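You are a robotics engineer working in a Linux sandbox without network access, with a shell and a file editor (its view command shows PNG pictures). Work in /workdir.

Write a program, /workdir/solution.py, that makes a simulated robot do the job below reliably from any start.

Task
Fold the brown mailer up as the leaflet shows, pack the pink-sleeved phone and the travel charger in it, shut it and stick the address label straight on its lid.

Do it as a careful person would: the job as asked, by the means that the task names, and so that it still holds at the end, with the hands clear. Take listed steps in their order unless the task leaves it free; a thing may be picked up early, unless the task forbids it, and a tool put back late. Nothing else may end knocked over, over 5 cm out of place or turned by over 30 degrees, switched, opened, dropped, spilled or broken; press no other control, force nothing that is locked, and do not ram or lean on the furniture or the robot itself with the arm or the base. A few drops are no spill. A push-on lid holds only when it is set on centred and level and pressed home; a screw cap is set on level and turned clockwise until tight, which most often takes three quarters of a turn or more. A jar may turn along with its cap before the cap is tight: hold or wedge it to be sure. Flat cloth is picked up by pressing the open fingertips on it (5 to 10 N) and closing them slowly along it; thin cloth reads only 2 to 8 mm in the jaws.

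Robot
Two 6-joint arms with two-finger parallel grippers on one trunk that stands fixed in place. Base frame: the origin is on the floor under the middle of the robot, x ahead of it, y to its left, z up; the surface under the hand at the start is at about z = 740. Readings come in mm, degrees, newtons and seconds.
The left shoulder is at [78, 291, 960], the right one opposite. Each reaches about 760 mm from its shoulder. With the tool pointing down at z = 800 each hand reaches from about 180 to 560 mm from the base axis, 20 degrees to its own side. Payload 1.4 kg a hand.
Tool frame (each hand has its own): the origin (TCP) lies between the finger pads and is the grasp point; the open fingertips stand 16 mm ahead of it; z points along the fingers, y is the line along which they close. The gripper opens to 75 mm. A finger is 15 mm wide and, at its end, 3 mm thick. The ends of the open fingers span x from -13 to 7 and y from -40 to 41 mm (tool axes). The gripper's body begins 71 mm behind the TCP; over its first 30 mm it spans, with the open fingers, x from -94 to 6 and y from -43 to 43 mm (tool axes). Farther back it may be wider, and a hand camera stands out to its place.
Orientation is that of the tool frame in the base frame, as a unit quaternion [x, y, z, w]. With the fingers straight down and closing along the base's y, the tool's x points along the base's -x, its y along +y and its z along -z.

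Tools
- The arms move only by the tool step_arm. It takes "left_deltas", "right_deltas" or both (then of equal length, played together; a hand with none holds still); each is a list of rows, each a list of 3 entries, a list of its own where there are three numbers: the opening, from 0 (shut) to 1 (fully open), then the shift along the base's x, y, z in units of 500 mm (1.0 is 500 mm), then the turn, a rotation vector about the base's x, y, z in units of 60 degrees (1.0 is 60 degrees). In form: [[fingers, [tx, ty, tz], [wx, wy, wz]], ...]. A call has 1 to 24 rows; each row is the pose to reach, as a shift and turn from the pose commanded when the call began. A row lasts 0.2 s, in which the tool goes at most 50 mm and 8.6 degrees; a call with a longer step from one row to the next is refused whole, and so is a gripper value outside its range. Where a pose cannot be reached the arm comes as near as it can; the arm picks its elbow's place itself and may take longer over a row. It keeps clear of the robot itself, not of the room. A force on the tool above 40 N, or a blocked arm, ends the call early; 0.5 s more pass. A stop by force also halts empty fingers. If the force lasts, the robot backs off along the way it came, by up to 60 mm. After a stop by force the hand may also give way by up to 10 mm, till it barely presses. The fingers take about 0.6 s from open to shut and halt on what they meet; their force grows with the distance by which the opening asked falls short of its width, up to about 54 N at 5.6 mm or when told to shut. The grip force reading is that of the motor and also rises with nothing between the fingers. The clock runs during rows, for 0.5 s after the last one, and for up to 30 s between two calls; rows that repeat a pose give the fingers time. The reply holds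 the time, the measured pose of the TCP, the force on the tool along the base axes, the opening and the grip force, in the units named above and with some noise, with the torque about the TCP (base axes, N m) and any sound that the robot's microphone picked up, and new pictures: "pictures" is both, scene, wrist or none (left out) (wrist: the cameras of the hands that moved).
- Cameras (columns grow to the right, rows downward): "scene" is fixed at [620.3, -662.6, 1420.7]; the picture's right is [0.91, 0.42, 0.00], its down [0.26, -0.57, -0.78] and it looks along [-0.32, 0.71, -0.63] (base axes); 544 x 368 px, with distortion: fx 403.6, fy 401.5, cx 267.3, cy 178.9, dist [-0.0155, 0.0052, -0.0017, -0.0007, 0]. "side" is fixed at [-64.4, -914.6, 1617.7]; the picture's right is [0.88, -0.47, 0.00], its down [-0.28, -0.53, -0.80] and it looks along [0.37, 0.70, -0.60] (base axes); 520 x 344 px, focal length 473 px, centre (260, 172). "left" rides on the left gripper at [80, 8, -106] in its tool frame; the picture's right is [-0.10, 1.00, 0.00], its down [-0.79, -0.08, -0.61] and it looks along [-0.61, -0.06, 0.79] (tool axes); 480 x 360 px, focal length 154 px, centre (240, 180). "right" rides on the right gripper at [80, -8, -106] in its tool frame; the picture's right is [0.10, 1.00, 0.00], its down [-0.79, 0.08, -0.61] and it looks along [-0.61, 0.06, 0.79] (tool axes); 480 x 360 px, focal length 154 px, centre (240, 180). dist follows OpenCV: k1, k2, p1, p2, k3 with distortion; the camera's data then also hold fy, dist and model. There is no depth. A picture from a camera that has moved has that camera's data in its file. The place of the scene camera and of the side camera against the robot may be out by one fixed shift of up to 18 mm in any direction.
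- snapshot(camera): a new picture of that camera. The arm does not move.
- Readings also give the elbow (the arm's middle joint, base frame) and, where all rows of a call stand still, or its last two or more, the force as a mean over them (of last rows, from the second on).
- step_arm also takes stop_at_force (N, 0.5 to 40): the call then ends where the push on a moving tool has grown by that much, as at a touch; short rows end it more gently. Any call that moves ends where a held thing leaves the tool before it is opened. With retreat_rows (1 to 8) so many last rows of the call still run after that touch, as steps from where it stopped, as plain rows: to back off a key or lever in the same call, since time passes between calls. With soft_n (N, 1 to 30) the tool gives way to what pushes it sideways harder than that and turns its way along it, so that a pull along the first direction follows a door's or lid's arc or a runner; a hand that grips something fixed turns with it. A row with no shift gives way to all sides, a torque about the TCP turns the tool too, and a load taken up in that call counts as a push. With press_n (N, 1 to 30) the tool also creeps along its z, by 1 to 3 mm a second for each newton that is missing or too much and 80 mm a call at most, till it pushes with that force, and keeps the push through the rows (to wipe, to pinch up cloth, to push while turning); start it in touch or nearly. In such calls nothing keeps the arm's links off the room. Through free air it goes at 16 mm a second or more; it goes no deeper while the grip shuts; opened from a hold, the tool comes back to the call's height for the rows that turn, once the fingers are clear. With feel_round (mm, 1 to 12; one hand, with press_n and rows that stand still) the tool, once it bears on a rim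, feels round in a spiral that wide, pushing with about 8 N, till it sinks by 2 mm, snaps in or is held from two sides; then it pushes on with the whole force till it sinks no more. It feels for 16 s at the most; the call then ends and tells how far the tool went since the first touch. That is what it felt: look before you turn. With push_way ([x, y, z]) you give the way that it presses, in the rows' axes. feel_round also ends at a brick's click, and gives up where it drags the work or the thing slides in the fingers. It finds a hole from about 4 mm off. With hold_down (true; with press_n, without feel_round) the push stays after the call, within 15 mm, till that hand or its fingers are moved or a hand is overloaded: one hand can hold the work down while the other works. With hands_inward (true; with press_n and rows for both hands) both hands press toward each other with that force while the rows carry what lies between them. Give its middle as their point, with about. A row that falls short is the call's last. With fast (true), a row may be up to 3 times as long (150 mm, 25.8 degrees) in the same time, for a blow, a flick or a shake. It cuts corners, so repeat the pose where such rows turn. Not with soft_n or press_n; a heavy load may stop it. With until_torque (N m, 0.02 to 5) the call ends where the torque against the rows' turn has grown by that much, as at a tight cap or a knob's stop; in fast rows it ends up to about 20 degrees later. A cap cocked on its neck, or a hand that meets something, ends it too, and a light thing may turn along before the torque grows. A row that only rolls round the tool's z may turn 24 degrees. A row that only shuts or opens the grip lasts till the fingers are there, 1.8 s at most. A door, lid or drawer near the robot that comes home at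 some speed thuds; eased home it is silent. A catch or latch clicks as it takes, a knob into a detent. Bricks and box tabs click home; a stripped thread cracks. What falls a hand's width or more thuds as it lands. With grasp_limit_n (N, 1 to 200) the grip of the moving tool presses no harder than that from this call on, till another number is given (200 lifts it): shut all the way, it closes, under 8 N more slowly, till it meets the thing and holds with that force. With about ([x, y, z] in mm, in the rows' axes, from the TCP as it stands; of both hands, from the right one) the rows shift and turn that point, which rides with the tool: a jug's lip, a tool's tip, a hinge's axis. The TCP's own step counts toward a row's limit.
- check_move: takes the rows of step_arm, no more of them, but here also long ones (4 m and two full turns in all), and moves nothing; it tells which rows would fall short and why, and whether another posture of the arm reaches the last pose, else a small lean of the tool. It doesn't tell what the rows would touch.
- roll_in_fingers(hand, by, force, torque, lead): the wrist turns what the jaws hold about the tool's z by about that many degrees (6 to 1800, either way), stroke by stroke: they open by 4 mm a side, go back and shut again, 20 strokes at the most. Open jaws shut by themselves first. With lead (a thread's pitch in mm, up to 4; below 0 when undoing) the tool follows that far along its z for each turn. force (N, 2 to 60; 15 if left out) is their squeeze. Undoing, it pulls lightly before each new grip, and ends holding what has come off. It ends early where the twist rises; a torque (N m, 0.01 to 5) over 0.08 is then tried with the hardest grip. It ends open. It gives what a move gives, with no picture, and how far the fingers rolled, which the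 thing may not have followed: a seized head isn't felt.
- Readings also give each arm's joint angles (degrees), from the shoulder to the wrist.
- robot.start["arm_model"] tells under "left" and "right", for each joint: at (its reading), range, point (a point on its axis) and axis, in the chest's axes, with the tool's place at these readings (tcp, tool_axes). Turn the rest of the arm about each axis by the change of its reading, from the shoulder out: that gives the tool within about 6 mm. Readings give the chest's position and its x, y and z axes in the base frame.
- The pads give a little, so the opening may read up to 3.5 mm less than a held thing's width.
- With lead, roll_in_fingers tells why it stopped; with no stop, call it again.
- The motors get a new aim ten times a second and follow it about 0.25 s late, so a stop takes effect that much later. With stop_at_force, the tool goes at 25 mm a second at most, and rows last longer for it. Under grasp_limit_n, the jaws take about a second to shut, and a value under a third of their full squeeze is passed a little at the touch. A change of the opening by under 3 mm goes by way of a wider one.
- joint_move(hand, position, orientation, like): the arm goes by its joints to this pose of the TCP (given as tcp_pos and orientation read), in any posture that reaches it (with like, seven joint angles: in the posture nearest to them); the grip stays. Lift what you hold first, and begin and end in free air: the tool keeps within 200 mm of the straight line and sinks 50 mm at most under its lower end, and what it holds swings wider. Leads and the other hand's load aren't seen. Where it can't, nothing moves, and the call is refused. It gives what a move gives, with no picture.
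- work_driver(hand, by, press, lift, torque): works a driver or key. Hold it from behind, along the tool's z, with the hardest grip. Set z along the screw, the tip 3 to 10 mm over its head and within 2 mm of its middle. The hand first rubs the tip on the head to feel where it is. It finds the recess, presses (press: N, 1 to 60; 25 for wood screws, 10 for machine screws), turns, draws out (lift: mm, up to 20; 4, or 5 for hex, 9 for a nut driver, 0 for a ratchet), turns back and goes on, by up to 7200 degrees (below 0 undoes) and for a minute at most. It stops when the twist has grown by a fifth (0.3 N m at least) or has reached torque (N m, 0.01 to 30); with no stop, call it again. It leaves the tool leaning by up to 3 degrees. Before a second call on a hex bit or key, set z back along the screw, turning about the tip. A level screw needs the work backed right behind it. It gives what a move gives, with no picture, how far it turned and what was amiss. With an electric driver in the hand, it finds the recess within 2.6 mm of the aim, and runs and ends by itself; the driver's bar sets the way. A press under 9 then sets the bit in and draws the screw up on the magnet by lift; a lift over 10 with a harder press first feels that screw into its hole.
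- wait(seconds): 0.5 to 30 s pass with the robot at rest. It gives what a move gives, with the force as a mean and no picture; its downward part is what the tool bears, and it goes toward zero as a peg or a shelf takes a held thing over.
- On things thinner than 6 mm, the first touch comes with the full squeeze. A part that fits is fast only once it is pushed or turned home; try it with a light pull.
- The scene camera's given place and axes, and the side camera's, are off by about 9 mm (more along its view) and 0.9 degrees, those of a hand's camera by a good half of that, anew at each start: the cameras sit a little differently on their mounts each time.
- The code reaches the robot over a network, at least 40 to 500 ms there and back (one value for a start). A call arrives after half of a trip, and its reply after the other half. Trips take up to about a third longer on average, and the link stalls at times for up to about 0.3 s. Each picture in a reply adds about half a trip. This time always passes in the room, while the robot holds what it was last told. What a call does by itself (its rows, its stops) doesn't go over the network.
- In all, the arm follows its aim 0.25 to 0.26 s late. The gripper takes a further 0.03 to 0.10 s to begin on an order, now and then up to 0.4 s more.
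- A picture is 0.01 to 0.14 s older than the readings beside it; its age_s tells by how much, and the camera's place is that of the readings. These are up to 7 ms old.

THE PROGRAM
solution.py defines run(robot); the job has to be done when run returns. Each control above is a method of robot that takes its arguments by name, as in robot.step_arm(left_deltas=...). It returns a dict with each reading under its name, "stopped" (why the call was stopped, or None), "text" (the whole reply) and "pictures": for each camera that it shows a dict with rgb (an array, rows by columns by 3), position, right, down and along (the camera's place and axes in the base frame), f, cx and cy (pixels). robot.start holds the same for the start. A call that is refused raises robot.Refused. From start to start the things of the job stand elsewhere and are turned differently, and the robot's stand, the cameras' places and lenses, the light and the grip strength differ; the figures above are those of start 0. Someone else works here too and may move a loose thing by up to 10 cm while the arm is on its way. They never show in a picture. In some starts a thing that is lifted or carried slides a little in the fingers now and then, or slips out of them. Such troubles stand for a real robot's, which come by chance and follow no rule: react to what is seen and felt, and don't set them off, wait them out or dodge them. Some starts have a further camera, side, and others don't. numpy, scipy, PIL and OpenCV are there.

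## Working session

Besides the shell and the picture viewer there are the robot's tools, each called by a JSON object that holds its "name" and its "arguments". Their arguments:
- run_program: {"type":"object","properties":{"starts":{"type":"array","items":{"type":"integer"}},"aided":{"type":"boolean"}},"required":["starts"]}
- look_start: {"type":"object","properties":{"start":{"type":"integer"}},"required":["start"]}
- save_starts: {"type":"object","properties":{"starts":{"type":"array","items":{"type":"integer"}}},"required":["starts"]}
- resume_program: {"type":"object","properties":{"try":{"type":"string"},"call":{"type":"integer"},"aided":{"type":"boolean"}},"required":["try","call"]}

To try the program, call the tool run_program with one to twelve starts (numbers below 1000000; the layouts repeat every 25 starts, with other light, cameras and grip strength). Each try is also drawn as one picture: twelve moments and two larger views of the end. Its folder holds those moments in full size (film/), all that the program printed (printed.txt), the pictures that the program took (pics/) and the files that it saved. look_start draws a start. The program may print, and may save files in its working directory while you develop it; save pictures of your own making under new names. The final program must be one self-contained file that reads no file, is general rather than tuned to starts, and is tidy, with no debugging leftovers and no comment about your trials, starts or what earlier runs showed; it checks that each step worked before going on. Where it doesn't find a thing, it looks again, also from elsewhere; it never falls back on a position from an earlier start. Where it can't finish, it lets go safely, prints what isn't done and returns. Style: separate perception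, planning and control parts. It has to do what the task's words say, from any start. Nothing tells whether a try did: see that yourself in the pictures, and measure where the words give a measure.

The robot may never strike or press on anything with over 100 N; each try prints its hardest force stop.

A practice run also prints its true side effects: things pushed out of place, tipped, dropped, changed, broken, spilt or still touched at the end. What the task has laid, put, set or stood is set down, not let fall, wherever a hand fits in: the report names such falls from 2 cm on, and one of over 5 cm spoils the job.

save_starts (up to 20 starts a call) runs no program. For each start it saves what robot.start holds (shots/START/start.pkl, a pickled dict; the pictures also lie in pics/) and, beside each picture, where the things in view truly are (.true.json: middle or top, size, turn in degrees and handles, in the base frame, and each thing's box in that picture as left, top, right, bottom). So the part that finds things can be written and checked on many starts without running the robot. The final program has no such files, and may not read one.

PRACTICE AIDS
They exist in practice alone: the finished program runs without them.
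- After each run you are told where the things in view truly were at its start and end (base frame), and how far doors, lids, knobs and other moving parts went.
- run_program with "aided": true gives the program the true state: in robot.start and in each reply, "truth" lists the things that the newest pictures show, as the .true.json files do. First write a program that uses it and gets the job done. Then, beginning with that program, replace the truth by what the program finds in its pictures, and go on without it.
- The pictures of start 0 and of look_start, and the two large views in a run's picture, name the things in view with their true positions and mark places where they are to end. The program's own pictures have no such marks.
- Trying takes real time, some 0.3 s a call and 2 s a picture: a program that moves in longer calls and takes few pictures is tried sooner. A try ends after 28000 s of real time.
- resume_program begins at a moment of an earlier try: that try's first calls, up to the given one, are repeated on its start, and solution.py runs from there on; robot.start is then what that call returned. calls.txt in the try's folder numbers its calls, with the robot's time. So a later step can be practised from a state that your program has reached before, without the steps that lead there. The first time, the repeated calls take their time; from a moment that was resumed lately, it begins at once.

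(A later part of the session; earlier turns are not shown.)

```bash
cd /workdir && cat src/00_head.py src/10_model.py src/20_see.py
```

```text
"""Fold a roll-end mailer, pack a phone and a charger in it, shut it and label it.

Parts: geometry, the mailer's model, perception, arm control, planning, the job's steps.
Units are mm and degrees. Poses are 4x4 matrices. The mailer's own frame has its origin on the
table under the middle of the base, u toward its right side wall, v toward the lid, z up.
"""
from collections import namedtuple

import cv2
import numpy as np
from scipy.optimize import least_squares
from scipy.spatial.transform import Rotation

# ============================================================================ geometry

TABLE_Z = 740.0
HANDS = ("left", "right")
SIDE_HAND = {-1: "left", 1: "right"}


def sind(a):
    return np.sin(np.radians(a))


def cosd(a):
    return np.cos(np.radians(a))


def wrap(angle, period=360.0):
    return (angle + period / 2) % period - period / 2


def unit(v):
    v = np.asarray(v, float)
    return v / np.maximum(np.linalg.norm(v, axis=-1, keepdims=True), 1e-12)


def turn(vector):
    """Pose that turns by a rotation vector."""
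    pose = np.eye(4)
    pose[:3, :3] = cv2.Rodrigues(np.radians(np.asarray(vector, float)))[0]
    return pose


def turn_of(pose):
    return np.degrees(cv2.Rodrigues(np.ascontiguousarray(pose[:3, :3]))[0][:, 0])


def rx(a):
    return turn((a, 0, 0))


def ry(a):
    return turn((0, a, 0))


def rz(a):
    return turn((0, 0, a))


def shift(x, y, z):
    pose = np.eye(4)
    pose[:3, 3] = x, y, z
    return pose


def inv(pose):
    out = np.eye(4)
    out[:3, :3] = pose[:3, :3].T
    out[:3, 3] = -pose[:3, :3].T @ pose[:3, 3]
    return out


def apply(pose, points):
    return np.asarray(points, float) @ pose[:3, :3].T + pose[:3, 3]


def on_table(x, y, yaw):
    return shift(x, y, TABLE_Z) @ rz(yaw)


def yaw_of(pose):
    return np.degrees(np.arctan2(pose[1, 0], pose[0, 0]))


def nudge(error, about):
    """Pose change made of a shift error[:3] and a turn error[3:] about a point."""
    return shift(*(about + error[:3])) @ turn(error[3:]) @ shift(*-about)


# ============================================================================ the mailer's model

CARD = 3.0
HALF_U, HALF_V = 98.2, 56.5
WALL, WALL_TOP, INNER = 58.1, 6.8, 56.5
EAR_U, WING_U = 94.8, 87.0
LID, TUCK = 109.6, 53.0


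class Panel:
    """One panel. In its frame x runs along its crease, y away from it, z out of its inner face."""

    def __init__(self, parent, origin, direction, outline, holes=()):
        self.parent = parent
        self.mount = shift(*origin, 0) @ rz(direction)
        outline = np.array(outline, float)
        if cv2.contourArea(outline.astype(np.float32), True) < 0:
            outline = outline[::-1]
        self.outline = np.c_[outline, np.zeros(len(outline))]
        self.holes = [np.c_[h, np.zeros(len(h))] for h in holes]
        points, normals = [], []
        for ring in [self.outline] + self.holes:
            for a, b in zip(ring, np.roll(ring, -1, axis=0)):
                count = int(np.linalg.norm(b - a) / 5)
                for k in range(count):
                    points.append(a + (b - a) * (k + 1) / (count + 1))
                    normals.append(unit((b[1] - a[1], a[0] - b[0], 0)))
        self.points, self.normals = np.array(points), np.array(normals)


def mirrored(half):
    return list(half) + [(-x, y) for x, y in half[::-1]]


def build_panels():
    ear = [(3, 0), (4, 49), (7, 52), (39, 52), (54, 28), (56, 0)]
    wing = [(3.5, 0), (8, 12), (17, 24), (31, 36), (50, 48), (86, 48), (103.5, 0)]
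    inner = [(55, 0), (51, INNER), (41, INNER), (39, INNER + 2.5), (21, INNER + 2.5), (19, INNER)]
    notch = [(11, WALL), (9.5, WALL - 5.5), (5.5, WALL - 9.5), (0.1, WALL - 11)]
    tuck = [(82, 0), (82, 33), (79.3, 43), (72, 50.3), (62, TUCK)]
    slots = [[(u - 2.3, v - 12), (u - 2.3, v + 12), (u + 2.3, v + 12), (u + 2.3, v - 12)]
             for u in (-91.4, 91.4) for v in (-30, 30)]
    panels = {
        "base": Panel(None, (0, 0), 0, mirrored([(HALF_U, -HALF_V), (HALF_U, HALF_V)]), slots),
        "front": Panel("base", (0, -HALF_V), 180, mirrored([(EAR_U, 0), (EAR_U, WALL)] + notch)),
        "back": Panel("base", (0, HALF_V), 0, mirrored([(EAR_U, 0), (EAR_U, WALL)])),
        "lid": Panel("back", (0, WALL), 0, mirrored([(WING_U, 0), (WING_U, LID)])),
        "tuck": Panel("lid", (0, LID), 0, mirrored(tuck)),
    }
    for side in (-1, 1):
        def flap(parent, along, reach, outline):
            return Panel(parent, (along * reach, 0), -90 * along, [(-along * x, y) for x, y in outline])
        panels["front_ear", side] = flap("front", -side, EAR_U, ear)
        panels["back_ear", side] = flap("back", side, EAR_U, ear)
        panels["wing", side] = flap("lid", side, WING_U, wing)
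        panels["outer", side] = Panel("base", (side * HALF_U, 0), -90 * side, mirrored([(58, 0), (58, WALL)]))
        panels["top", side] = Panel(("outer", side), (0, WALL), 0, mirrored([(55, 0), (55, WALL_TOP)]))
        panels["inner", side] = Panel(("top", side), (0, WALL_TOP), 0, mirrored(inner))
    return panels


PANELS = build_panels()


class Mailer:
    """Where the mailer lies (x, y, yaw) and how far each crease is folded."""

    def __init__(self, place, folds=None):
        self.place = np.array(place, float)
        self.folds = {name: 0.0 for name in PANELS if name != "base"}
        self.folds.update(folds or {})

    def copy(self):
        return Mailer(self.place, self.folds)

    @property
    def pose(self):
        return on_table(*self.place)

    def frames(self, base=None):
        """Pose of each panel, with the mailer's own frame at `base`."""
        frames = {"base": (self.pose if base is None else base) @ shift(0, 0, CARD / 2)}
        for name, angle in self.folds.items():
            frames[name] = frames[PANELS[name].parent] @ PANELS[name].mount @ rx(angle)
        return frames

    def outlines(self):
        return [apply(frame, PANELS[name].outline) for name, frame in self.frames().items()]


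# ============================================================================ perception

MAT_TINT = np.array([-0.52, -0.16])     # log(R/G), log(B/G) once grey is neutral
CARD_TINT = np.array([0.17, -0.26])
SEEN_FINGERTIPS = np.array([[6.9, -39.2, 16.0], [6.9, 39.2, 16.0]])    # open gripper, tool frame


class View:
    """One picture with its camera's pose, and how much each pixel looks like card or mat."""

    def __init__(self, name, picture):
        self.name = name
        self.rgb = np.ascontiguousarray(picture["rgb"])
        self.height, self.width = self.rgb.shape[:2]
        self.focal = np.array([picture["f"], picture.get("fy", picture["f"])], float)
        self.centre = np.array([picture["cx"], picture["cy"]], float) - 0.5
        self.dist = np.array(picture.get("dist", np.zeros(5)), float)
        self.pose = shift(*picture["position"])
        axes = np.column_stack([picture["right"], picture["down"], picture["along"]])
        self.pose[:3, :3] = Rotation.from_matrix(axes).as_matrix()
        self.pivot = self.pose[:3, 3].copy()
        self.slack = np.array([12.0] * 3 + [0.9] * 3)
        self._classify()

    def _classify(self):
        smooth = cv2.GaussianBlur(self.rgb.astype(np.float32), (0, 0), 0.7) + 2
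        tint = np.log(smooth[..., [0, 2]] / smooth[..., 1:2])
        green = (tint[..., 0] < -0.4) & (np.abs(tint[..., 1] + 0.15) < 0.2) & (smooth[..., 1] > 45)
        seen = green.sum() > 1500
        self.tint = tint - (np.median(tint[green], axis=0) - MAT_TINT if seen else (-0.05, 0.0))
        self.light = smooth[..., 1] / (np.percentile(smooth[..., 1][green], 70) if seen else 125.0)
        self.red = self.rgb[..., 0].astype(np.float32)
        off_card = np.linalg.norm(self.tint - CARD_TINT, axis=-1)
        self.card = np.clip((0.24 - off_card) / 0.12, 0, 1).astype(np.float32)
        self.mat = np.clip((-0.17 - self.tint[..., 0]) / 0.16, 0, 1).astype(np.float32)
        self.grey = np.linalg.norm(self.tint, axis=-1) < 0.13
        self.backdrop = np.maximum(self.mat, self.grey & (self.light > 0.75)).astype(np.float32)

    def pixels(self, local):
        xy = local[..., :2] / np.maximum(local[..., 2:], 1e-3)
        if self.dist.any():
            k1, k2, p1, p2, k3 = self.dist
            x, y = np.moveaxis(np.clip(xy, -1.5, 1.5), -1, 0)
            r2 = x * x + y * y
            gain = 1 + r2 * (k1 + r2 * (k2 + r2 * k3))
            xy = np.stack([x * gain + 2 * p1 * x * y + p2 * (r2 + 2 * x * x),
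                           y * gain + p1 * (r2 + 2 * y * y) + 2 * p2 * x * y], -1)
        return xy * self.focal + self.centre

    def project(self, points, pose=None):
        return self.pixels(apply(inv(self.pose if pose is None else pose), points))

    def sees(self, points, margin=2):
        local = apply(inv(self.pose), points)
        px = self.pixels(local)
        return (local[..., 2] > 10) & (px >= margin).all(-1) & (px < np.array([self.width, self.height]) - margin - 1).all(-1)

    def onto_plane(self, pixels, z):
        """Where the rays through these pixels meet the level plane at height z."""
        matrix = np.array([[self.focal[0], 0, self.centre[0]], [0, self.focal[1], self.centre[1]], [0, 0, 1]])
        xy = cv2.undistortPoints(np.asarray(pixels, float).reshape(-1, 1, 2), matrix, self.dist)[:, 0]
        rays = np.c_[xy, np.ones(len(xy))] @ self.pose[:3, :3].T
        return self.pose[:3, 3] + rays * ((z - self.pose[2, 3]) / np.minimum(rays[:, 2:], -1e-3))

    def sample(self, image, pixels):
        pixels = np.clip(pixels, -1e4, 1e4).astype(np.float32)
        grid = pixels if pixels.ndim == 3 else pixels[None]
        values = cv2.remap(image.astype(np.float32), grid[..., 0], grid[..., 1], cv2.INTER_LINEAR)
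        return values if pixels.ndim == 3 else values[0]

    def fill(self, mask, polygon, value=1):
        """Paint a polygon given in space, cut off at the camera."""
        local = apply(inv(self.pose), polygon)
        kept = []
        for a, b in zip(local, np.roll(local, -1, axis=0)):
            if a[2] > 8:
                kept.append(a)
            if (a[2] > 8) != (b[2] > 8):
                kept.append(a + (b - a) * (8 - a[2]) / (b[2] - a[2]))
        if len(kept) > 2:
            cv2.fillPoly(mask, [np.round(self.pixels(np.array(kept)) * 16).astype(np.int32)], value, shift=4)

    def cover(self, mailer):
        """Mask of the pixels where the model puts card."""
        mask = np.zeros((self.height, self.width), np.uint8)
        for name, frame in mailer.frames().items():
            self.fill(mask, apply(frame, PANELS[name].outline))
            for hole in PANELS[name].holes:
                self.fill(mask, apply(frame, hole), 0)
        return mask


class Contour:
    """Points of the model's silhouette in one view, matched to the picture's edges."""

    def __init__(self, view, mailer, reach):
        self.view = view
        cover = view.cover(mailer)
        self.parts, pixels, normals = [], [], []
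        for name, frame in mailer.frames().items():
            panel = PANELS[name]
            points = apply(frame, panel.points)
            outward = panel.normals @ frame[:3, :3].T
            px = view.project(points)
            tangent = unit(view.project(points + np.cross(frame[:3, 2], outward)) - px)
            normal = tangent[:, ::-1] * (1, -1)
            normal *= np.sign(np.sum(normal * (view.project(points + outward) - px), -1, keepdims=True))
            keep = view.sees(points) & (view.sample(cover, px + 1.8 * normal) < 0.3)
            to_camera = unit(view.pose[:3, 3] - points)
            facing = to_camera @ frame[:3, 2]
            lit_rim = (np.sum(to_camera * outward, -1) > 0) & (outward[:, 2] > 0.5)
            local = panel.points + np.outer(np.sign(facing) * np.where(lit_rim, -1, 1), (0, 0, CARD / 2))
            self.parts.append((name, local[keep]))
            pixels.append(view.project(apply(frame, local[keep])))
            normals.append(normal[keep])
        self.normals = np.vstack(normals)
        self.edges, self.found = self._search(np.vstack(pixels), reach)

    def _search(self, pixels, reach):
        view, count = self.view, len(pixels)
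        if count == 0:
            return pixels, np.zeros(0, bool)
        steps = np.arange(-reach - 4, reach + 5)
        line = pixels[:, None] + steps[None, :, None] * self.normals[:, None]
        card, back = view.sample(view.card, line), view.sample(view.backdrop, line)
        score = (card[:, 1:-7] + card[:, 2:-6]) / 2 * np.maximum(back[:, 6:-2], back[:, 8:])
        steps = steps[4:-4]
        best = np.argmax(score * (1 - 0.4 * np.abs(steps) / reach), axis=1)
        found = score[np.arange(count), best] > 0.55
        fine = steps[best][:, None] + np.arange(-3, 3.01, 0.25)
        red = view.sample(view.red, pixels[:, None] + fine[..., None] * self.normals[:, None])
        drop = np.abs(red[:, 4:] - red[:, :-4])
        weight = np.maximum(drop - 0.7 * drop.max(1, keepdims=True), 0) + 1e-6
        offset = np.sum(weight * fine[:, 2:-2], 1) / weight.sum(1)
        return pixels + offset[:, None] * self.normals, found

    def points(self, frames):
        return np.vstack([apply(frames[name], local) for name, local in self.parts])

    def gaps(self, frames, pose):
        """Distance in pixels from each matched model point to its edge."""
        return np.sum((self.view.project(self.points(frames), pose) - self.edges) * self.normals, -1)[self.found]


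class Fit:
    """Adjusts the mailer's place, its folds and the cameras' poses till the model lies on the pictures.

    place_slack, fold_slack and each view's slack are the expected errors of the starting values.
    """

    def __init__(self, views, mailer, place_slack=(5, 5, 2), fold_slack=None, reaches=(20, 12, 7, 4, 3)):
        self.views, self.start = views, mailer
        self.names = list(fold_slack or {})
        self.poses = [view.pose for view in views]
        self.slack = np.concatenate([place_slack, [fold_slack[n] for n in self.names]] + [v.slack for v in views])
        self.slack = np.maximum(self.slack, 1e-3)
        state = np.zeros(len(self.slack))
        for reach in reaches:
            self._adopt(state)
            self.contours = [Contour(view, self.mailer, reach) for view in views]
            state = self._improve(state, max(0.6, reach / 5))
        self._adopt(state)
        gaps = self._gaps(state)
        self.inliers = int(np.sum(np.abs(gaps) < 1.5))
        self.share = self.inliers / max(len(gaps), 1)
        self.fold_doubt = dict(zip(self.names, self.doubt[3:]))

    def _unpack(self, state):
        mailer = self.start.copy()
        mailer.place += state[:3]
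        for name, change in zip(self.names, state[3:]):
            mailer.folds[name] += change
        errors = state[3 + len(self.names):].reshape(-1, 6)
        return mailer, [nudge(e, v.pivot) @ pose for e, v, pose in zip(errors, self.views, self.poses)]

    def _adopt(self, state):
        self.mailer, poses = self._unpack(state)
        for view, pose in zip(self.views, poses):
            view.pose = pose

    def _gaps(self, state):
        mailer, poses = self._unpack(state)
        frames = mailer.frames()
        return np.concatenate([c.gaps(frames, pose) for c, pose in zip(self.contours, poses)])

    def _improve(self, state, scale):
        gaps = self._gaps(state)
        slope = np.column_stack([(self._gaps(state + step) - gaps) / 0.05 for step in 0.05 * np.eye(len(state))])
        change = np.zeros(len(state))
        for width in scale * np.array([4, 3, 2, 1.5, 1, 1]):
            weight = 1 / (1 + ((gaps + slope @ change) / width) ** 2) ** 2 / (2.5 * scale) ** 2
            hessian = slope.T @ (slope * weight[:, None]) + np.diag(self.slack ** -2)
            change = -np.linalg.solve(hessian, slope.T @ (weight * gaps) + state / self.slack ** 2)
        self.covariance = np.linalg.inv(hessian)
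        self.doubt = np.sqrt(np.diag(self.covariance))
        return state + change




def find_fingertips(views):
    """Pixels of both open fingertips: the dark spikes that stay put while the scene behind changes."""
    top, left, zoom = 120, 170, 6
    grey = np.median([view.rgb[top:top + 80, left:left + 140].mean(-1) for view in views], axis=0)
    large = cv2.resize(grey.astype(np.float32), None, fx=zoom, fy=zoom, interpolation=cv2.INTER_CUBIC)
    dark = large < (np.percentile(grey[55:], 8) + np.median(grey[:25])) / 2
    labels = cv2.connectedComponents(dark.astype(np.uint8))[1]
    tips = []
    for half in np.split(labels[-1], 2):
        rows, columns = np.nonzero(labels == np.bincount(half[half > 0], minlength=1).argmax())
        end = rows < rows.min() + 1.5 * zoom
        tips.append(((columns[end].mean() + 0.5) / zoom - 0.5 + left, rows.min() / zoom - 0.5 + top))
    return np.array(tips)
```

```bash
cd /workdir && cat src/30_arm.py src/40_plan.py
```

```text
# ============================================================================ arm control

JOINTS = [0, 1, 3, 4, 5, 6]                                     # the third reading is a fixed joint
COMPLIANCE = np.array([0.72, 0.72, 0.72, 5.4, 5.4, 5.4])        # motor control, degrees per N m
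FLEX = np.array([0.05, 0.05, 0.05, 0.75, 0.75, 0.75])           # beyond the motor, degrees per N m
SAG = np.array([0.0, 0.05, 0.05, 0.65, 1.3, 0.0])               # the same under the gripper's own weight
FRICTION = np.array([0.18, 0.45, 0.42, 0.28, 0.3, 0.3])         # degrees by which a joint trails
TIP = shift(4.5, 0, 17.5)                                       # between the fingertips, in the tool frame
OPEN = 75.0
FAST, BRISK, SLOW = 40.0, 15.0, 5.0                             # mm per row

Stop = namedtuple("Stop", "pose gap step push", defaults=(None, FAST, (0, 0, 0)))
Stop.__doc__ = "A fingertip pose to reach, the opening, the pace, and the force (N) to exert there."


class Trouble(Exception):
    """A step did not go as planned."""


def raised(stop, height):
    return stop._replace(pose=shift(0, 0, height) @ stop.pose)


def backed(stop, distance):
    """The stop moved back along the fingers."""
    return stop._replace(pose=stop.pose @ shift(0, 0, -distance))


def blend(a, b, share):
    pose = turn(share * turn_of(b @ inv(a))) @ a
    pose[:3, 3] = a[:3, 3] + share * (b[:3, 3] - a[:3, 3])
    return pose


def difference(a, b):
    """Shift and turn that lead from pose b to pose a."""
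    return np.concatenate([a[:3, 3] - b[:3, 3], turn_of(a @ inv(b))])


class Arm:
    """Kinematics of one arm, both as its motors read them and as calibrated."""

    SLACK = np.array([3.0] * 6 + [15, 15, 8, 0.4, 0.4, 1.5] + [4, 4, 4, 0.5, 0.5, 0.5])

    def __init__(self, hand, start):
        model = start["arm_model"][hand]
        chest = shift(*start["chest position"])
        chest[:3, :3] = Rotation.from_matrix(np.transpose(start["chest axes"])).as_matrix()
        self.hand = hand
        self.zero = np.array(model["at"])[JOINTS]
        self.limits = np.array(model["range"])[JOINTS].T
        self.points = apply(chest, np.array(model["point"])[JOINTS])
        self.axes = unit(np.array(model["axis"])[JOINTS]) @ chest[:3, :3].T
        self.tool = shift(*model["tcp"])
        self.tool[:3, :3] = Rotation.from_matrix(np.transpose(model["tool_axes"])).as_matrix()
        self.tool = chest @ self.tool
        self.set_errors(np.zeros(18))

    def set_errors(self, errors):
        """Joint offsets, the error of the arm's foot and that of the camera's mount."""
        self.errors = errors
        self.foot = nudge(errors[6:12], self.points[0])
        self.mount = nudge(errors[12:], np.zeros(3))

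    def chain(self, q):
        """Tool pose as read, with each joint's place and axis."""
        pose, points, axes = np.eye(4), np.empty((6, 3)), np.empty((6, 3))
        for k in range(6):
            points[k], axes[k] = pose[:3, :3] @ self.points[k] + pose[:3, 3], pose[:3, :3] @ self.axes[k]
            step = turn(self.axes[k] * (q[k] - self.zero[k]))
            step[:3, 3] = self.points[k] - step[:3, :3] @ self.points[k]
            pose = pose @ step
        return pose @ self.tool, points, axes

    def levers(self, q):
        """Joint torques (N m) per newton on the fingertip, one row for each joint."""
        pose, points, axes = self.chain(q)
        return np.cross(axes, (pose @ TIP)[:3, 3] - points) / 1000

    def tip(self, q, load=0.0):
        """True fingertip pose at these motor angles, with `load` as outer torques on the joints."""
        pose, points, axes = self.chain(q)
        weight = np.cross(axes, apply(pose, (0, 0, -80)) - points)[:, 2] * -0.008
        return self.foot @ self.chain(q + self.errors[:6] + SAG * weight + FLEX * load)[0] @ TIP

    def camera(self, q, read, load=0.0):
        """True pose of the hand's camera, given its pose as read."""
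        return self.tip(q, load) @ inv(self.chain(q)[0] @ TIP) @ read @ self.mount

    def solve(self, goal, q, forward=None):
        """Motor angles near q that give this fingertip pose, and how far they miss it."""
        forward = forward or self.tip
        for _ in range(25):
            miss = difference(goal, forward(q))
            if np.abs(miss).max() < 0.05:
                break
            pose, points, axes = self.chain(q)
            slope = np.vstack([np.radians(np.cross(axes, (pose @ TIP)[:3, 3] - points)).T, axes.T])
            change = np.linalg.solve(slope.T @ slope + 0.002 * np.eye(6), slope.T @ miss)
            q = np.clip(q + change * min(1, 30 / np.abs(change).max()), *self.limits)
        return q, np.abs(miss).max()

    def calibrate(self, sightings, fingertips):
        """Fit the errors to camera poses found in pictures and to the fingertips seen in them.

        A sighting is (motor angles, camera pose as read, view with the pose found, its covariance).
        """
        q, read, view, _ = sightings[0]
        nominal = inv(self.chain(q)[0]) @ read
        floor = np.diag([0.6 ** 2] * 3 + [0.2 ** 2] * 3)
        weights = [np.linalg.cholesky(np.linalg.inv(cover + floor)).T for *_, cover in sightings]

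        def misses(errors):
            self.set_errors(errors)
            out = []
            for (q, read, view, _), weight in zip(sightings, weights):
                change = view.pose @ inv(self.camera(q, read))
                out.append(weight @ np.concatenate([apply(change, view.pivot) - view.pivot, turn_of(change)]))
            return np.array(out)

        def residuals(errors):
            seen = misses(errors).ravel()
            tips = (view.project(SEEN_FINGERTIPS, nominal @ self.mount) - fingertips) / 0.5
            return np.concatenate([seen, tips.ravel(), errors / self.SLACK])

        errors = self.errors
        for loss in ("soft_l1", "cauchy"):
            errors = least_squares(residuals, errors, loss=loss, f_scale=2.0, x_scale=self.SLACK, ftol=1e-4).x
        return np.sqrt(np.mean(misses(errors) ** 2, axis=1))


class Hand:
    """What one arm was told and what it reads."""

    def __init__(self, name, start):
        self.name, self.arm = name, Arm(name, start)
        self.read(start)
        self.opening = self.gap
        self.forget_aim()

    def read(self, reply):
        pose = shift(*reply[f"{self.name}_tcp_pos"])
        pose[:3, :3] = Rotation.from_quat(reply[f"{self.name}_orientation"]).as_matrix()
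        q = np.array(reply[f"{self.name}_joint angles"])[JOINTS]
        self.q = self.arm.solve(pose @ TIP, q, lambda a: self.arm.chain(a)[0] @ TIP)[0]
        self.gap = reply[f"{self.name}_finger_gap"]

    def forget_aim(self):
        """Take the motors' aim to be where they stand."""
        self.aim, self.plan, self.lead, self.trim = self.q.copy(), self.q.copy(), np.zeros(6), np.zeros(6)
        self.goal, self.push = self.arm.tip(self.q), np.zeros(3)

    @property
    def load(self):
        """Outer torques on the joints."""
        return (self.q - self.aim + FRICTION * self.lead + self.trim) / COMPLIANCE

    @property
    def pose(self):
        return self.arm.tip(self.q, self.load)

    @property
    def place(self):
        return self.pose[:3, 3]

    @property
    def force(self):
        """Force that the fingertip exerts, from how far the joints trail their aim."""
        weight = COMPLIANCE / FRICTION
        return -np.linalg.lstsq(self.arm.levers(self.q) * weight[:, None], self.load * weight, rcond=None)[0]

    def rows(self, stops):
        """Aims and openings, row by row, that lead through these stops."""
        rows, goal, push, plan, lead, opening = [], self.goal, self.push, self.plan, self.lead, self.opening
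        if any(stop.step >= FAST for stop in stops):
            self.trim = np.zeros(6)
        for stop in stops:
            way = difference(stop.pose, goal)
            travel = np.linalg.norm(way[:3]) + 4 * np.linalg.norm(stop.push - push)
            count = int(max(1, np.ceil(travel / stop.step), np.ceil(np.linalg.norm(way[3:]) / 7)))
            for share in np.arange(1, count + 1) / count:
                force = push + share * (stop.push - push)
                torque = self.arm.levers(plan) @ force
                q, miss = self.arm.solve(blend(goal, stop.pose, share), plan, lambda a: self.arm.tip(a, -torque))
                if miss > 3:
                    raise Trouble(f"the {self.name} hand cannot reach {np.round(stop.pose[:3, 3])}")
                lead, plan = np.clip(lead + (q - plan) / 0.1, -1, 1), q
                aim = np.clip(q + FRICTION * lead + self.trim + COMPLIANCE * torque, *self.arm.limits)
                rows.append((aim, opening if stop.gap is None else opening + share * (stop.gap - opening)))
            goal, push, opening = stop.pose, np.array(stop.push, float), rows[-1][1]
        return rows, (goal, push, plan, lead)

    def deltas(self, rows):
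        start = self.arm.chain(self.aim)[0]
        ways = [difference(self.arm.chain(aim)[0], start) for aim, _ in rows]
        return [[float(np.clip(gap / OPEN, 0, 1)), (way[:3] / 500).tolist(), (way[3:] / 60).tolist()]
                for way, (_, gap) in zip(ways, rows)]


class Rig:
    """Both hands and the cameras."""

    def __init__(self, robot):
        self.robot = robot
        self.hands = {name: Hand(name, robot.start) for name in HANDS}
        self.heard = ""

    def __getitem__(self, name):
        return self.hands[name]

    def _take(self, reply):
        for hand in self.hands.values():
            hand.read(reply)
        self.heard += reply["text"]
        return reply

    def move(self, paths, **options):
        """Lead each hand named in `paths` through its stop or list of stops."""
        plans = {name: self[name].rows([s] if isinstance(s, Stop) else s) for name, s in paths.items()}
        count = max(len(rows) for rows, _ in plans.values())
        for first in range(0, count, 24):
            part = {name: (rows + rows[-1:] * count)[first:min(first + 24, count)] for name, (rows, _) in plans.items()}
            deltas = {f"{name}_deltas": self[name].deltas(rows) for name, rows in part.items()}
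            reply = self._take(self.robot.step_arm(**deltas, **options))
            for name, rows in part.items():
                self[name].aim, self[name].opening = rows[-1]
            if reply["stopped"] or "short" in reply["text"] or "reach" in reply["text"]:
                for name in paths:
                    self[name].forget_aim()
                raise Trouble(reply["stopped"] or "a hand fell short of its goal")
        for name, (_, end) in plans.items():
            hand = self[name]
            hand.goal, hand.push, hand.plan, hand.lead = end

    def anchor(self, name):
        """In free air: give the motors an aim that is known exactly."""
        hand = self[name]
        pose = hand.arm.chain(hand.q)[0]
        hand.forget_aim()
        self._take(self.robot.joint_move(hand=name, position=pose[:3, 3].tolist(),
                                         orientation=Rotation.from_matrix(pose[:3, :3]).as_quat().tolist()))

    def settle(self, *names, within=1.2):
        """In free air: make up for what the joints' friction left undone."""
        for _ in range(3):
            off = [self[name] for name in names if np.linalg.norm(self[name].place - self[name].goal[:3, 3]) > within]
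            for hand in off:
                short = hand.plan - hand.q
                onward = (hand.aim - hand.q) * np.sign(short) > 0.6 * FRICTION
                needed = np.abs(short) > 0.06
                hand.trim = np.where(needed, np.where(onward, hand.trim + short, 0), hand.trim)
                hand.lead = np.where(needed & ~onward, np.sign(short), hand.lead)
            if off:
                self.move({hand.name: Stop(hand.goal, step=SLOW) for hand in off})

    def trace(self, name, stops, limit=12.0):
        """Follow the stops one call at a time, each time adding the force that the work resists with.

        A stop's own push is kept as it is; the felt force is added across it only.
        """
        hand = self[name]
        for stop in stops:
            way = unit(stop.push)
            force = hand.force - way * (way @ hand.force)
            force *= min(1, limit / max(np.linalg.norm(force), 1e-6))
            self.move({name: stop._replace(push=force + stop.push)})

    def look(self, name):
        """A new picture of one camera, or None if the robot has no such camera."""
        try:
            picture = self.robot.snapshot(camera=name)["pictures"][name]
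        except self.robot.Refused:
            return None
        view = View(name, picture)
        if name in HANDS:
            hand = self[name]
            view.read, view.q = view.pose, hand.q
            view.pose = hand.arm.camera(hand.q, view.read, hand.load)
            view.pivot, view.slack = hand.place, np.array([1.2] * 3 + [0.3] * 3)
        return view


# ============================================================================ planning

UPRIGHT = np.array([[0, -1, 0, 0], [-1, 0, 0, 0], [0, 0, -1, 0], [0, 0, 0, 1.0]])
FINGER = 4.0                # half the thickness of the shut fingertips
FACING_ROBOT = -90.0        # the mailer's yaw with its front wall toward the robot


def stance(side, u, v, z, heading=0.0, pitch=0.0, roll=0.0, finger=0.0):
    """Fingertip pose in the mailer's frame, given as for its right side and mirrored for the left.

    Upright, the fingers point down and close along u, with the camera toward the front. Roll leans
    the hand outward, pitch leans it to the front, heading turns it so that it looks inward.
    The point given lies `finger` mm from the middle toward the outer finger.
    """
    return (shift(side * u, v, z) @ rz(side * heading) @ rx(pitch) @ ry(side * roll)
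            @ shift(-side * finger, 0, 0) @ UPRIGHT)


def turns_of(pose):
    """Heading, pitch and roll (see stance) of a hand turned this way from upright."""
    return Rotation.from_matrix(pose[:3, :3]).as_euler("ZXY", degrees=True)


CALIBRATION_STANCES = [        # u, v, z, heading, pitch, roll
    (170, 20, 90, 10, -5, 45), (90, 70, 60, -10, -10, 40), (30, -10, 80, 0, 20, 5), (70, -60, 60, 55, 15, 10),
    (120, -20, 70, 85, -15, -10), (100, -90, 70, 35, 20, 35), (130, -40, 120, -15, 10, 0),
]


class Swing:
    """A spot on a panel's outer face (right side of the mailer) as one crease is folded."""

    def __init__(self, panel, x, y, crease, folds=None):
        self.panel, self.spot, self.crease, self.folds = panel, shift(x, y, -CARD / 2), crease, folds or {}

    def frame(self, angle):
        """The spot's frame: y points away from the panel's crease, z the way that it folds."""
        return Mailer((0, 0, 0), {**self.folds, self.crease: angle}).frames(np.eye(4))[self.panel] @ self.spot

    def point(self, angle, out=0.0, behind=0.0):
        return apply(self.frame(angle), (0, out, -behind))

    def behind(self, angle, turns, depth, clear=0.0):
        """Where the shut fingertips are when they reach `depth` past this spot of an edge and bear on the panel."""
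        frame, axis = self.frame(angle), -stance(1, 0, 0, 0, *turns)[:3, 2]
        normal = frame[:3, 2]
        axis = unit(axis - min(0, axis @ normal) * normal)
        return frame[:3, 3] - depth * axis - (FINGER + clear) * unit(normal - (normal @ axis) * axis)

    def force(self, angle, inward, onward):
        return self.frame(angle)[:3, :3] @ (0, -inward, onward)


def rest_angle(fold):
    """Where a crease springs back to after it was folded this far."""
    return max(0.0, 0.56 * (fold - 8))


def sweep(start, end, step=10.0):
    return np.linspace(start, end, int(np.ceil(abs(end - start) / step)) + 1)


def side_folds(total):
    """The three creases of the right side wall once its inner panel has turned by `total` in all."""
    return {(name, 1): float(np.clip(total - 90 * k, 0, 90)) for k, name in enumerate(("outer", "top", "inner"))}
```

```bash
cd /workdir && cat src/50_job.py src/dev.py src/x16.py src/x17.py mk.py dry.py
```

```text
# ============================================================================ the job

class Job:
    def __init__(self, robot):
        self.rig = Rig(robot)
        self.mailer = None

    def at(self, side, *where, gap=None, step=FAST, push=(0, 0, 0), **turns):
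        """A stop for the hand on this side, given in the mailer's frame (see stance)."""
        pose = self.mailer.pose
        force = pose[:3, :3] @ (side * push[0], push[1], push[2])
        return Stop(pose @ stance(side, *where, **turns), gap, step, force)

    def calibrate(self):
        """Learn each arm's errors from its views of the flat blank."""
        self.park(-1, 1)
        for side, name in SIDE_HAND.items():
            hand, sightings = self.rig[name], []
            for where in CALIBRATION_STANCES:
                self.rig.move({name: self.at(side, *where, gap=OPEN)})
                view = self.rig.look(name)
                view.slack = np.array([10.0] * 3 + [4.0] * 3)
                fit = Fit([view], self.mailer, (0, 0, 0), reaches=(25, 18, 12, 7, 4, 3, 3))
                if fit.inliers > 60 and fit.share > 0.75:
                    sightings.append((view.q, view.read, view, fit.covariance[3:, 3:]))
            misses = hand.arm.calibrate(sightings, find_fingertips([s[2] for s in sightings]))
            hand.goal = hand.arm.tip(hand.plan)
            self.park(side)

    def park(self, *sides):
        self.rig.move({SIDE_HAND[side]: self.at(side, 210, -40, 150, 10, 5, 10) for side in sides})

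    def hold(self, side, u, v, force=15.0, turns=(0, 10, 25), gap=0):
        """Press the blank down with the shut fingers."""
        self.rig.move({SIDE_HAND[side]: [self.at(side, u, v, 90, *turns, gap=gap),
                                         self.at(side, u, v, 10, *turns, step=BRISK),
                                         self.at(side, u, v, CARD, *turns, step=SLOW, push=(0, 0, -force))]})

    def lift_off(self, side, height=90.0):
        hand = self.rig[SIDE_HAND[side]]
        here = hand.pose
        self.rig.move({hand.name: [Stop(here, None, BRISK), Stop(shift(0, 0, height) @ here, None, BRISK)]})

    def scoop(self, side, edge, angle, push, lift, turns, finger):
        """Lift a flat flap by pressing a finger's pad against its edge; it stays part of the way up."""
        hand = self.rig[SIDE_HAND[side]]

        def stop(fold, out, rise=0.0, **more):
            return self.at(side, *edge.point(fold, out, -rise), *turns(fold), gap=2 * abs(finger), finger=finger, **more)

        def bearing(fold, share, step):
            return stop(fold, -0.5, -0.5, step=step, push=edge.force(fold, push, lift * share))

        self.rig.move({hand.name: [stop(0, 7, 50), stop(0, 7, 6, step=BRISK)]})
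        self.rig.settle(hand.name)
        self.rig.move({hand.name: stop(0, 7, -0.5, step=3, push=(0, 0, -3))})
        self.rig.move({hand.name: [stop(0, -0.5, -0.5, step=2.5, push=edge.force(0, 3, -2.5)),
                                   stop(0, -0.5, -0.5, step=4, push=edge.force(0, push, -2.5))]})
        tell(self, 'edge', hand.name)
        self.rig.move({hand.name: [bearing(a, min(1, a / 8), 4) for a in np.linspace(1, angle, 24)]})
        tell(self, 'lifted', hand.name)
        if np.linalg.norm(hand.place - hand.goal[:3, 3]) > 20:
            self.lift_off(side, 30)
            return False
        rest = rest_angle(angle)
        self.rig.move({hand.name: [bearing(a, (a - rest) / (angle - rest), BRISK) for a in sweep(angle, rest)]
                       + [stop(rest, 0, step=BRISK), stop(rest, 15, step=BRISK)]})
        return True

    def crank(self, side, wall, angle):
        """Take a raised ear between the fingers and turn its wall up by it."""
        name, sense = SIDE_HAND[side], 1 if wall == "back" else -1
        ear, lean = (wall + "_ear", 1), 40
        x, first = (-20, -14) if wall == "back" else (30, 14)
        rim, grip = Swing(ear, x, 52, ear), Swing(ear, x, 38, wall, {ear: 90 - lean})
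        axis, v = np.array([sind(lean), 0, cosd(lean)]), grip.point(0)[1]

        def stop(point, gap, fold=0, step=SLOW, push=(0, 0, 0)):
            turns = turns_of(rx(sense * fold) @ ry(lean) @ rx(first))
            return self.at(side, *point, *turns, gap=gap, finger=max(gap, CARD) / 2, step=step, push=push)

        self.rig.move({name: [stop((158, v, 30), 24, step=FAST), stop((155, v, 6), 24, step=BRISK), stop((139, v, 6), 24)]
                       + [stop(rim.point(a) - depth * axis, 24, push=rim.force(a, 0.5, lift))
                          for a, depth, lift in ((22, 11, 0.5), (35, 12, 1.2), (48, 14, 1.2))]})
        tell(self, 'in', name)
        self.rig.move({name: [stop(grip.point(0), 0)] * 2})
        tell(self, 'pinch', name)
        self.rig.move({name: [stop(grip.point(a), 0, a, 8) for a in sweep(0, angle, 6)]})
        tell(self, 'crank', name)
        rest = rest_angle(angle)
        self.rig.move({name: [stop(grip.point(a), 0, a, BRISK) for a in sweep(angle, rest)]
                       + [stop(grip.point(rest), 24, rest, 3), stop(grip.point(rest, 25, 12), 24, rest, 10)]})

    def flatten(self, side, wall, fold):
        """Press back down the ear by which a wall was raised."""
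        ear, sense = (wall + "_ear", 1), 1 if wall == "back" else -1
        spot = Swing(ear, -sense * 14, 42, ear, {wall: fold})

        def stop(fold, above, push=0.0, step=BRISK):
            return self.at(side, *spot.point(fold, 0, -CARD - above), 0, 10, 15, gap=0, step=step, push=(0, 0, -push))

        self.rig.move({SIDE_HAND[side]: [stop(30, 25, step=FAST), stop(26, 0), stop(12, 0, 1.5, SLOW), stop(-3, 0, 3, SLOW),
                                         stop(-3, 0, 3), stop(10, 10), stop(10, 50, step=FAST)]})

    def push_round(self, side, contact, start, end, force, limit, inward=0.0):
        """Push a raised flap on round its crease with the shut fingers, then let it spring back.

        contact(angle) gives the edge that the fingers reach past, by how much, and the hand's turns.
        The force follows what the flap needs, up to the limit. Returns the angle reached.
        """
        hand = self.rig[SIDE_HAND[side]]

        def stop(fold, push=0.0, step=10):
            edge, depth, turns = contact(fold)
            frame, point = edge.frame(fold), edge.behind(fold, turns, depth)
            way, axis = frame[:3, 2], -stance(1, 0, 0, 0, *turns)[:3, 2]
            grip = -inward * max(0, way @ axis) * unit(axis - way * (way @ axis))
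            return self.at(side, *point, *turns, gap=0, step=step, push=push * (way + grip))

        grid = np.arange(start - 10, 186.0)
        track = np.array([stop(a).pose[:3, 3] for a in grid])
        aim = reached = start
        for _ in range(20):
            last, aim = aim, min(end, max(aim, reached + (18 if reached < 100 else 12)))
            self.rig.move({hand.name: [stop(a, force * min(1, (a - start) / (8 + 0.8 * start)))
                                       for a in sweep(last, aim, 7)[1 if aim > last else 0:]]})
            gaps = np.linalg.norm(track - hand.place, axis=1)
            reached = grid[gaps.argmin()]
            lag = (hand.goal[:3, 3] - hand.place) @ unit(stop(aim, 1).push)
            tell(self, 'round %.0f/%.0f ff %.1f lag %.0f' % (reached, aim, force, lag), hand.name)
            if gaps.min() > 22 or lag < -22:
                raise Trouble("the finger left its way round the crease")
            if reached >= end - 3 or (force >= limit and aim - reached > 6):
                break
            force = min(limit, force * (1 + np.clip((aim - reached) / 40, -0.2, 0.4 if reached > 130 else 0.2)))
        rest = rest_angle(reached)
        self.rig.move({hand.name: [stop(a, force * max(0, (a - rest) / (reached - rest)) ** 2, BRISK)
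                                   for a in sweep(reached, rest - 8)]})
        return reached

    def carry(self, side, place):
        """Take the raised front wall between the fingers and slide the mailer to a new place."""
        name, grip = SIDE_HAND[side], Swing("front", -45, WALL - 12, "front")
        fold = self.mailer.folds["front"]
        u, v, z = grip.point(fold, 0, -CARD / 2)

        def stop(rise, gap, step):
            return self.at(side, u, v, z + rise, 90, 15, 0, gap=gap, step=step)

        self.rig.move({name: [stop(60, 30, FAST), stop(0, 30, BRISK)]})
        self.rig.move({name: [stop(0, 0, SLOW)] * 2})
        tell(self, 'pinch', name)
        start, stops = self.mailer.place.copy(), []
        for share in np.linspace(0, 1, 6)[1:]:
            self.mailer.place[:] = start + share * (np.array(place) - start)
            stops.append(stop(0, 0, 10))
        self.rig.move({name: stops})
        self.rig.move({name: [stop(0, 30, SLOW)] * 3 + [stop(50, 30, BRISK)]})

    def fold_ear(self, side, wall, angle=165):
        """Push an ear round with the shut fingers, so far that it springs back to a right angle."""
        ear, folds = (wall + "_ear", 1), {wall: 89}
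        start = self.mailer.folds[ear[0], side]
        edge, depth = (Swing(ear, 46, 39, ear, folds), 20) if wall == "front" else (Swing(ear, -42, 42, ear, folds), 18)

        def stop(fold, push=0.0, step=10, depth=depth, clear=0.0):
            turns = (90, np.interp(fold, (60, 120), (25, 33)), 0) if wall == "front" else (-30, 45, np.interp(fold, (60, 120), (48, 25)))
            return self.at(side, *edge.behind(fold, turns, depth, clear), *turns, gap=0, step=step,
                           push=edge.force(fold, 0, push))

        name = SIDE_HAND[side]
        self.rig.move({name: [stop(start - 10, 0, FAST, -50, 3), stop(start - 10, 0, BRISK, clear=3)]})
        tell(self, 'behind', name)
        for lo, hi in ((start, 45), (45, 110), (110, angle)):
            self.rig.move({name: [stop(a, 1.4) for a in sweep(lo, hi)]})
            tell(self, 'ear%d' % hi, name)
        rest = rest_angle(angle)
        self.rig.move({name: [stop(a, 0, BRISK) for a in sweep(angle, rest - 10, 15)] + [raised(stop(rest - 10, 0, FAST), 45)]})

    def clamp(self, side, wall, force=8.0):
        """Hold the front wall, or the back wall with the lid above it, upright and press the mailer down."""
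        name = SIDE_HAND[side]
        grip, lean, gap = ((Swing("front", -72, WALL - 11, wall), 38, 34) if wall == "front"
                           else (Swing("tuck", 68, TUCK - 14, wall), 52, OPEN))

        def stop(fold, rise, gap, step, push=0.0):
            return raised(self.at(side, *grip.point(fold, 0, -CARD / 2), 90, lean, 0, gap=gap, step=step,
                                  push=(0, 0, -push)), rise)

        fold = self.mailer.folds[wall]
        self.rig.move({name: [backed(stop(fold, 10, gap, FAST), 40), stop(fold, 0, gap, BRISK)]})
        self.rig.move({name: [stop(89, 0, 12, SLOW)] + [stop(89, 0, 0, SLOW)] * 2})
        self.rig.move({name: stop(89, 0, 0, SLOW, force)})
        tell(self, 'clamped', name)

    def let_go(self, side, gap=50):
        hand = self.rig[SIDE_HAND[side]]
        here = Stop(hand.pose, None, BRISK)
        self.rig.move({hand.name: [here] + [here._replace(gap=gap)] * 3 + [backed(here, 40)]})

    def roll_side(self, side):
        """Raise a side flap, roll its inner panel over the ears and squeeze till its tabs are in the slots."""
        name, pitch, roll = SIDE_HAND[side], 34, 30
        edge = Swing(("inner", 1), 11, INNER, ("outer", 1))
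        any(self.scoop(side, edge, 48, 4, 1.3, lambda a: (0, 5, 8), 22) for _ in range(3))
        turns = (0, pitch, roll)

        def under(fold, push=0.0, step=10, depth=None, clear=0.0):
            gap, depth = np.interp(fold, (25, 80), (0, 60)), depth or np.interp(fold, (20, 80), (20, 32))
            return self.at(side, *edge.behind(fold, turns, depth, clear), *turns, gap=gap, finger=-gap / 2, step=step,
                           push=edge.force(fold, push * np.interp(fold, (20, 70), (0.8, 0)), push))

        def over(total, push, inward=0.0):
            spot = Swing(("inner", 1), 11, 32, ("outer", 1), side_folds(total))
            return self.at(side, *spot.point(90, 0, 1), *turns, gap=60, finger=-31.5, step=8,
                           push=spot.force(90, 0, push) - (inward, 0, 0))

        def astride(gap, roll, push=(0, 0, 0), step=6):
            return self.at(side, HALF_U + 2, -11, 33, 0, pitch, roll, gap=gap, finger=gap / 2, step=step, push=push)

        rest = rest_angle(40)
        self.rig.move({name: [raised(under(rest - 3, 0, FAST, -5, 12), 5), under(rest - 3, 0, BRISK, clear=8), under(rest - 3)]})
        tell(self, 'under', name)
        self.rig.move({name: [under(a, 1.3 * min(1, (a - rest) / 12)) for a in sweep(rest, 84, 8)]})
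        tell(self, 'up', name)
        self.rig.move({name: [over(t, 1.8, 0.2) for t in (95, 110, 125)]})
        tell(self, 'over', name)
        self.rig.move({name: [over(t, 2, 0.4) for t in (140, 155, 170, 185)]})
        tell(self, 'level', name, pic=name)
        self.rig.move({name: [astride(48, 28, (-0.5, 0, -2.5)), astride(40, 16, (-0.5, 0, -2)), astride(31, 0, (-0.5, 0, -1))]})
        tell(self, 'astride', name, pic=name)
        self.rig.move({name: [raised(astride(gap, 0), 2) for gap in (27, 23, 19, 16, 13)]})
        tell(self, 'near', name)
        checkpoint(self, 'near')
        self.rig.move({name: [raised(astride(7, 0), 2)] * 3})
        tell(self, 'squeezed', name)
        for drop, f in ((2, 8), (6, 16), (8, 26)):
            self.rig.move({name: [raised(astride(7, 0, (0, 0, -f), 10), -drop)]})
            tell(self, 'pressed', name)
        self.rig.move({name: [astride(7, 0, step=20)] + [astride(24, 0)] * 3 + [raised(astride(24, 0, step=BRISK), 55)]})


import pickle, base64, zlib, time
np.set_printoptions(precision=1,suppress=True,linewidth=200)
class Spy:
    def __init__(s,robot):
        s.r=robot;s.start=robot.start;s.Refused=robot.Refused;s.log=[];s.truth={};s.n=N0;s.tag='';s.rig=None;s.shown={};s.all=False;s.note('start',{},robot.start)
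    def note(s,f,k,o):
        for t in (o.get('truth') or []): s.truth[t['name']]=t;t['n']=s.n
        s.log.append(dict(f=f,n=s.n,tag=s.tag,o=o))
    def __getattr__(s,f):
        def call(**k):
            s.n+=1;o=getattr(s.r,f)(**k);s.note(f,k,o)
            extra=[l for l in o['text'].split('\n') if l and not l.startswith(('stops so','t:','left_','right_','chest','left joints','right joints','truth','picture'))]
            if extra and f!='snapshot': print('  #%d'%s.n,f,' / '.join(extra)[:220])
            return o
        return call
    def box(s):
        b=s.truth['brown mailer'];return [*b['centre'][:2],b['yaw']]
    def angles(s):
        sh=lambda n:''.join(w[0] for w in n.split()[2:]) if n!='brown mailer lid' else 'lid'
        b=s.truth.get('brown mailer',{})
        w='%.0f,%.0f,%.0f %.0f t%s '%(*b['centre'],b['yaw'],b.get('tilt'));old=s.shown.get('box');s.shown['box']=w
        return (w if w!=old else '')+' '.join('%s=%.0f'%(sh(n),t['now']) for n,t in s.truth.items() if 'now' in t and t.get('n')==s.n and (s.all and abs(t['now'])>2 or abs(t['now']-s.shown.get(n,0))>1.5) and not s.shown.update({n:t['now']}))
def checkpoint(job,name):
    r=job.rig.robot;job.rig.robot=None;job.rig.heard=''
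    def plain(x):
        if isinstance(x,dict): return {k:plain(v) for k,v in x.items()}
        if type(x).__module__==Rig.__module__ and hasattr(x,'__dict__') and not isinstance(x,tuple): return ('@',type(x).__name__,plain(x.__dict__))
        return x
    pickle.dump(dict(n=r.n,job=plain(job),truth=r.truth),open(f'cp_{name}.pkl','wb'));job.rig.robot=r
    print('CP',name,r.n)
def restore(spy):
    def build(x):
        if isinstance(x,dict): return {k:build(v) for k,v in x.items()}
        if isinstance(x,tuple) and len(x)==3 and isinstance(x[0],str) and x[0]=='@':
            o=object.__new__(globals()[x[1]]);o.__dict__.update(build(x[2]));return o
        return x
    d=pickle.loads(zlib.decompress(base64.b64decode(STATE)));job=build(d['job']);[h.__dict__.setdefault('trim',np.zeros(6)) for h in job.rig.hands.values()];job.rig.robot=spy;spy.truth=d['truth'];return job
def tell(job,tag,*names,pic=None):
    r=job.rig.robot;r.tag=tag
    r.all=bool(pic)
    if pic: [r.snapshot(camera=c) for c in pic.split()]
    B=inv(job.mailer.pose);s=tag
    for h in names:
        H=job.rig[h];s+=f' {h[0]}{apply(B,H.place)} e{B[:3,:3]@(H.place-H.goal[:3,3])} F{B[:3,:3]@H.force} g{H.gap:.0f}'
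    print(' '.join(s.replace('[ ','[').split()),'|',r.angles())
    r.log[-1]['tips']={h:(job.rig[h].pose,job.rig[h].gap) for h in HANDS}
def cheat(job):
    job.mailer.place[:]=job.rig.robot.box()
def run(robot):
    spy=Spy(robot);t=time.time()
    try: experiment(restore(spy) if STATE else Job(spy),spy)
    except Exception:
        import traceback;print(traceback.format_exc()[-900:])
    pickle.dump(spy.log,open('log.pkl','wb'));print('calls',spy.n,'real %.0f'%(time.time()-t))
def experiment(job,r):
    G=job.rig;job.mailer.folds.update({'front':86,'back':86})
    job.carry(1,(415,-31,-90));cheat(job)
    job.hold(1,40,-25,25,(90,27,-8));checkpoint(job,'h')
    job.roll_side(-1);tell(job,'rest','left',pic='left');job.park(-1);job.lift_off(1);cheat(job);checkpoint(job,'l')
def experiment(job,r):
    job.roll_side(-1);tell(job,'rest','left',pic='left');job.park(-1);job.lift_off(1);cheat(job);checkpoint(job,'l')
import sys,glob,pickle,zlib,base64
# mk.py EXP [RUN CP]: build solution.py from the modules, the dev harness and an experiment
src=''.join(open(f).read() for f in sorted(glob.glob('src/[0-9]*.py')))
if sys.argv[1]!='final':
    st,n='',0
    if len(sys.argv)>2:
        r=sys.argv[2].split('_');d=sorted(glob.glob(f'runs/{int(r[0]):03d}_*{r[1] if r[1:] else ""}'))[0];b=open(f'{d}/cp_{sys.argv[3]}.pkl','rb').read();st=base64.b64encode(zlib.compress(b)).decode();n=pickle.loads(b)['n'];print('resume',d[5:],n)
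    src+=open('src/dev.py').read()+f'\nSTATE="{st}"\nN0={n}\n'+open(f'src/{sys.argv[1]}.py').read()
compile(src,'solution.py','exec');open('solution.py','w').write(src)
# dry.py: kinematic dry run of solution.py's experiment (no robot); prints joint margins
import sys,numpy as np
sys.modules['sol']=type(sys)('sol')
G=sys.modules['sol'].__dict__;exec(compile(open('/workdir/solution.py').read(),'solution.py','exec'),G)
globals().update({k:v for k,v in G.items() if not k.startswith('__')})
class Fake:
    truth={};n=0;log=[{}];tag='';all=False
    def angles(s): return ''
    def snapshot(s,**k): pass
    def wait(s,**k): pass
    def box(s): return job.mailer.place.copy()
def dmove(self,paths,**o):
    for name,s in paths.items():
        H=self[name];rows,end=H.rows([s] if isinstance(s,Stop) else s)
        A=np.array([a for a,_ in rows]);m=np.minimum(A-H.arm.limits[0],H.arm.limits[1]-A).min(0)
        step=np.abs(np.diff(np.vstack([H.aim,A]),axis=0)).max()
        if m.min()<4 or step>20 or '-v' in sys.argv: print('   ',name,len(rows),'q',A[-1],'margin',m.min().round(1),m.argmin(),'step',step.round())
        H.goal,H.push,H.plan,H.lead=end;H.q=H.plan.copy();H.aim,H.opening=rows[-1];H.gap=H.opening
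Rig.move=dmove;Rig.settle=lambda *a,**k:None
G['checkpoint']=lambda *a:None
if '-t' not in sys.argv: G['tell']=lambda job,tag,*a,**k:None
job=restore(Fake())
if __name__=='__main__':
    try: experiment(job,job.rig.robot);print('dry ok')
    except Trouble as e:
        import traceback;print([f'{f.name}:{f.lineno}' for f in traceback.extract_tb(e.__traceback__)],e,[H.plan for H in job.rig.hands.values()])
```

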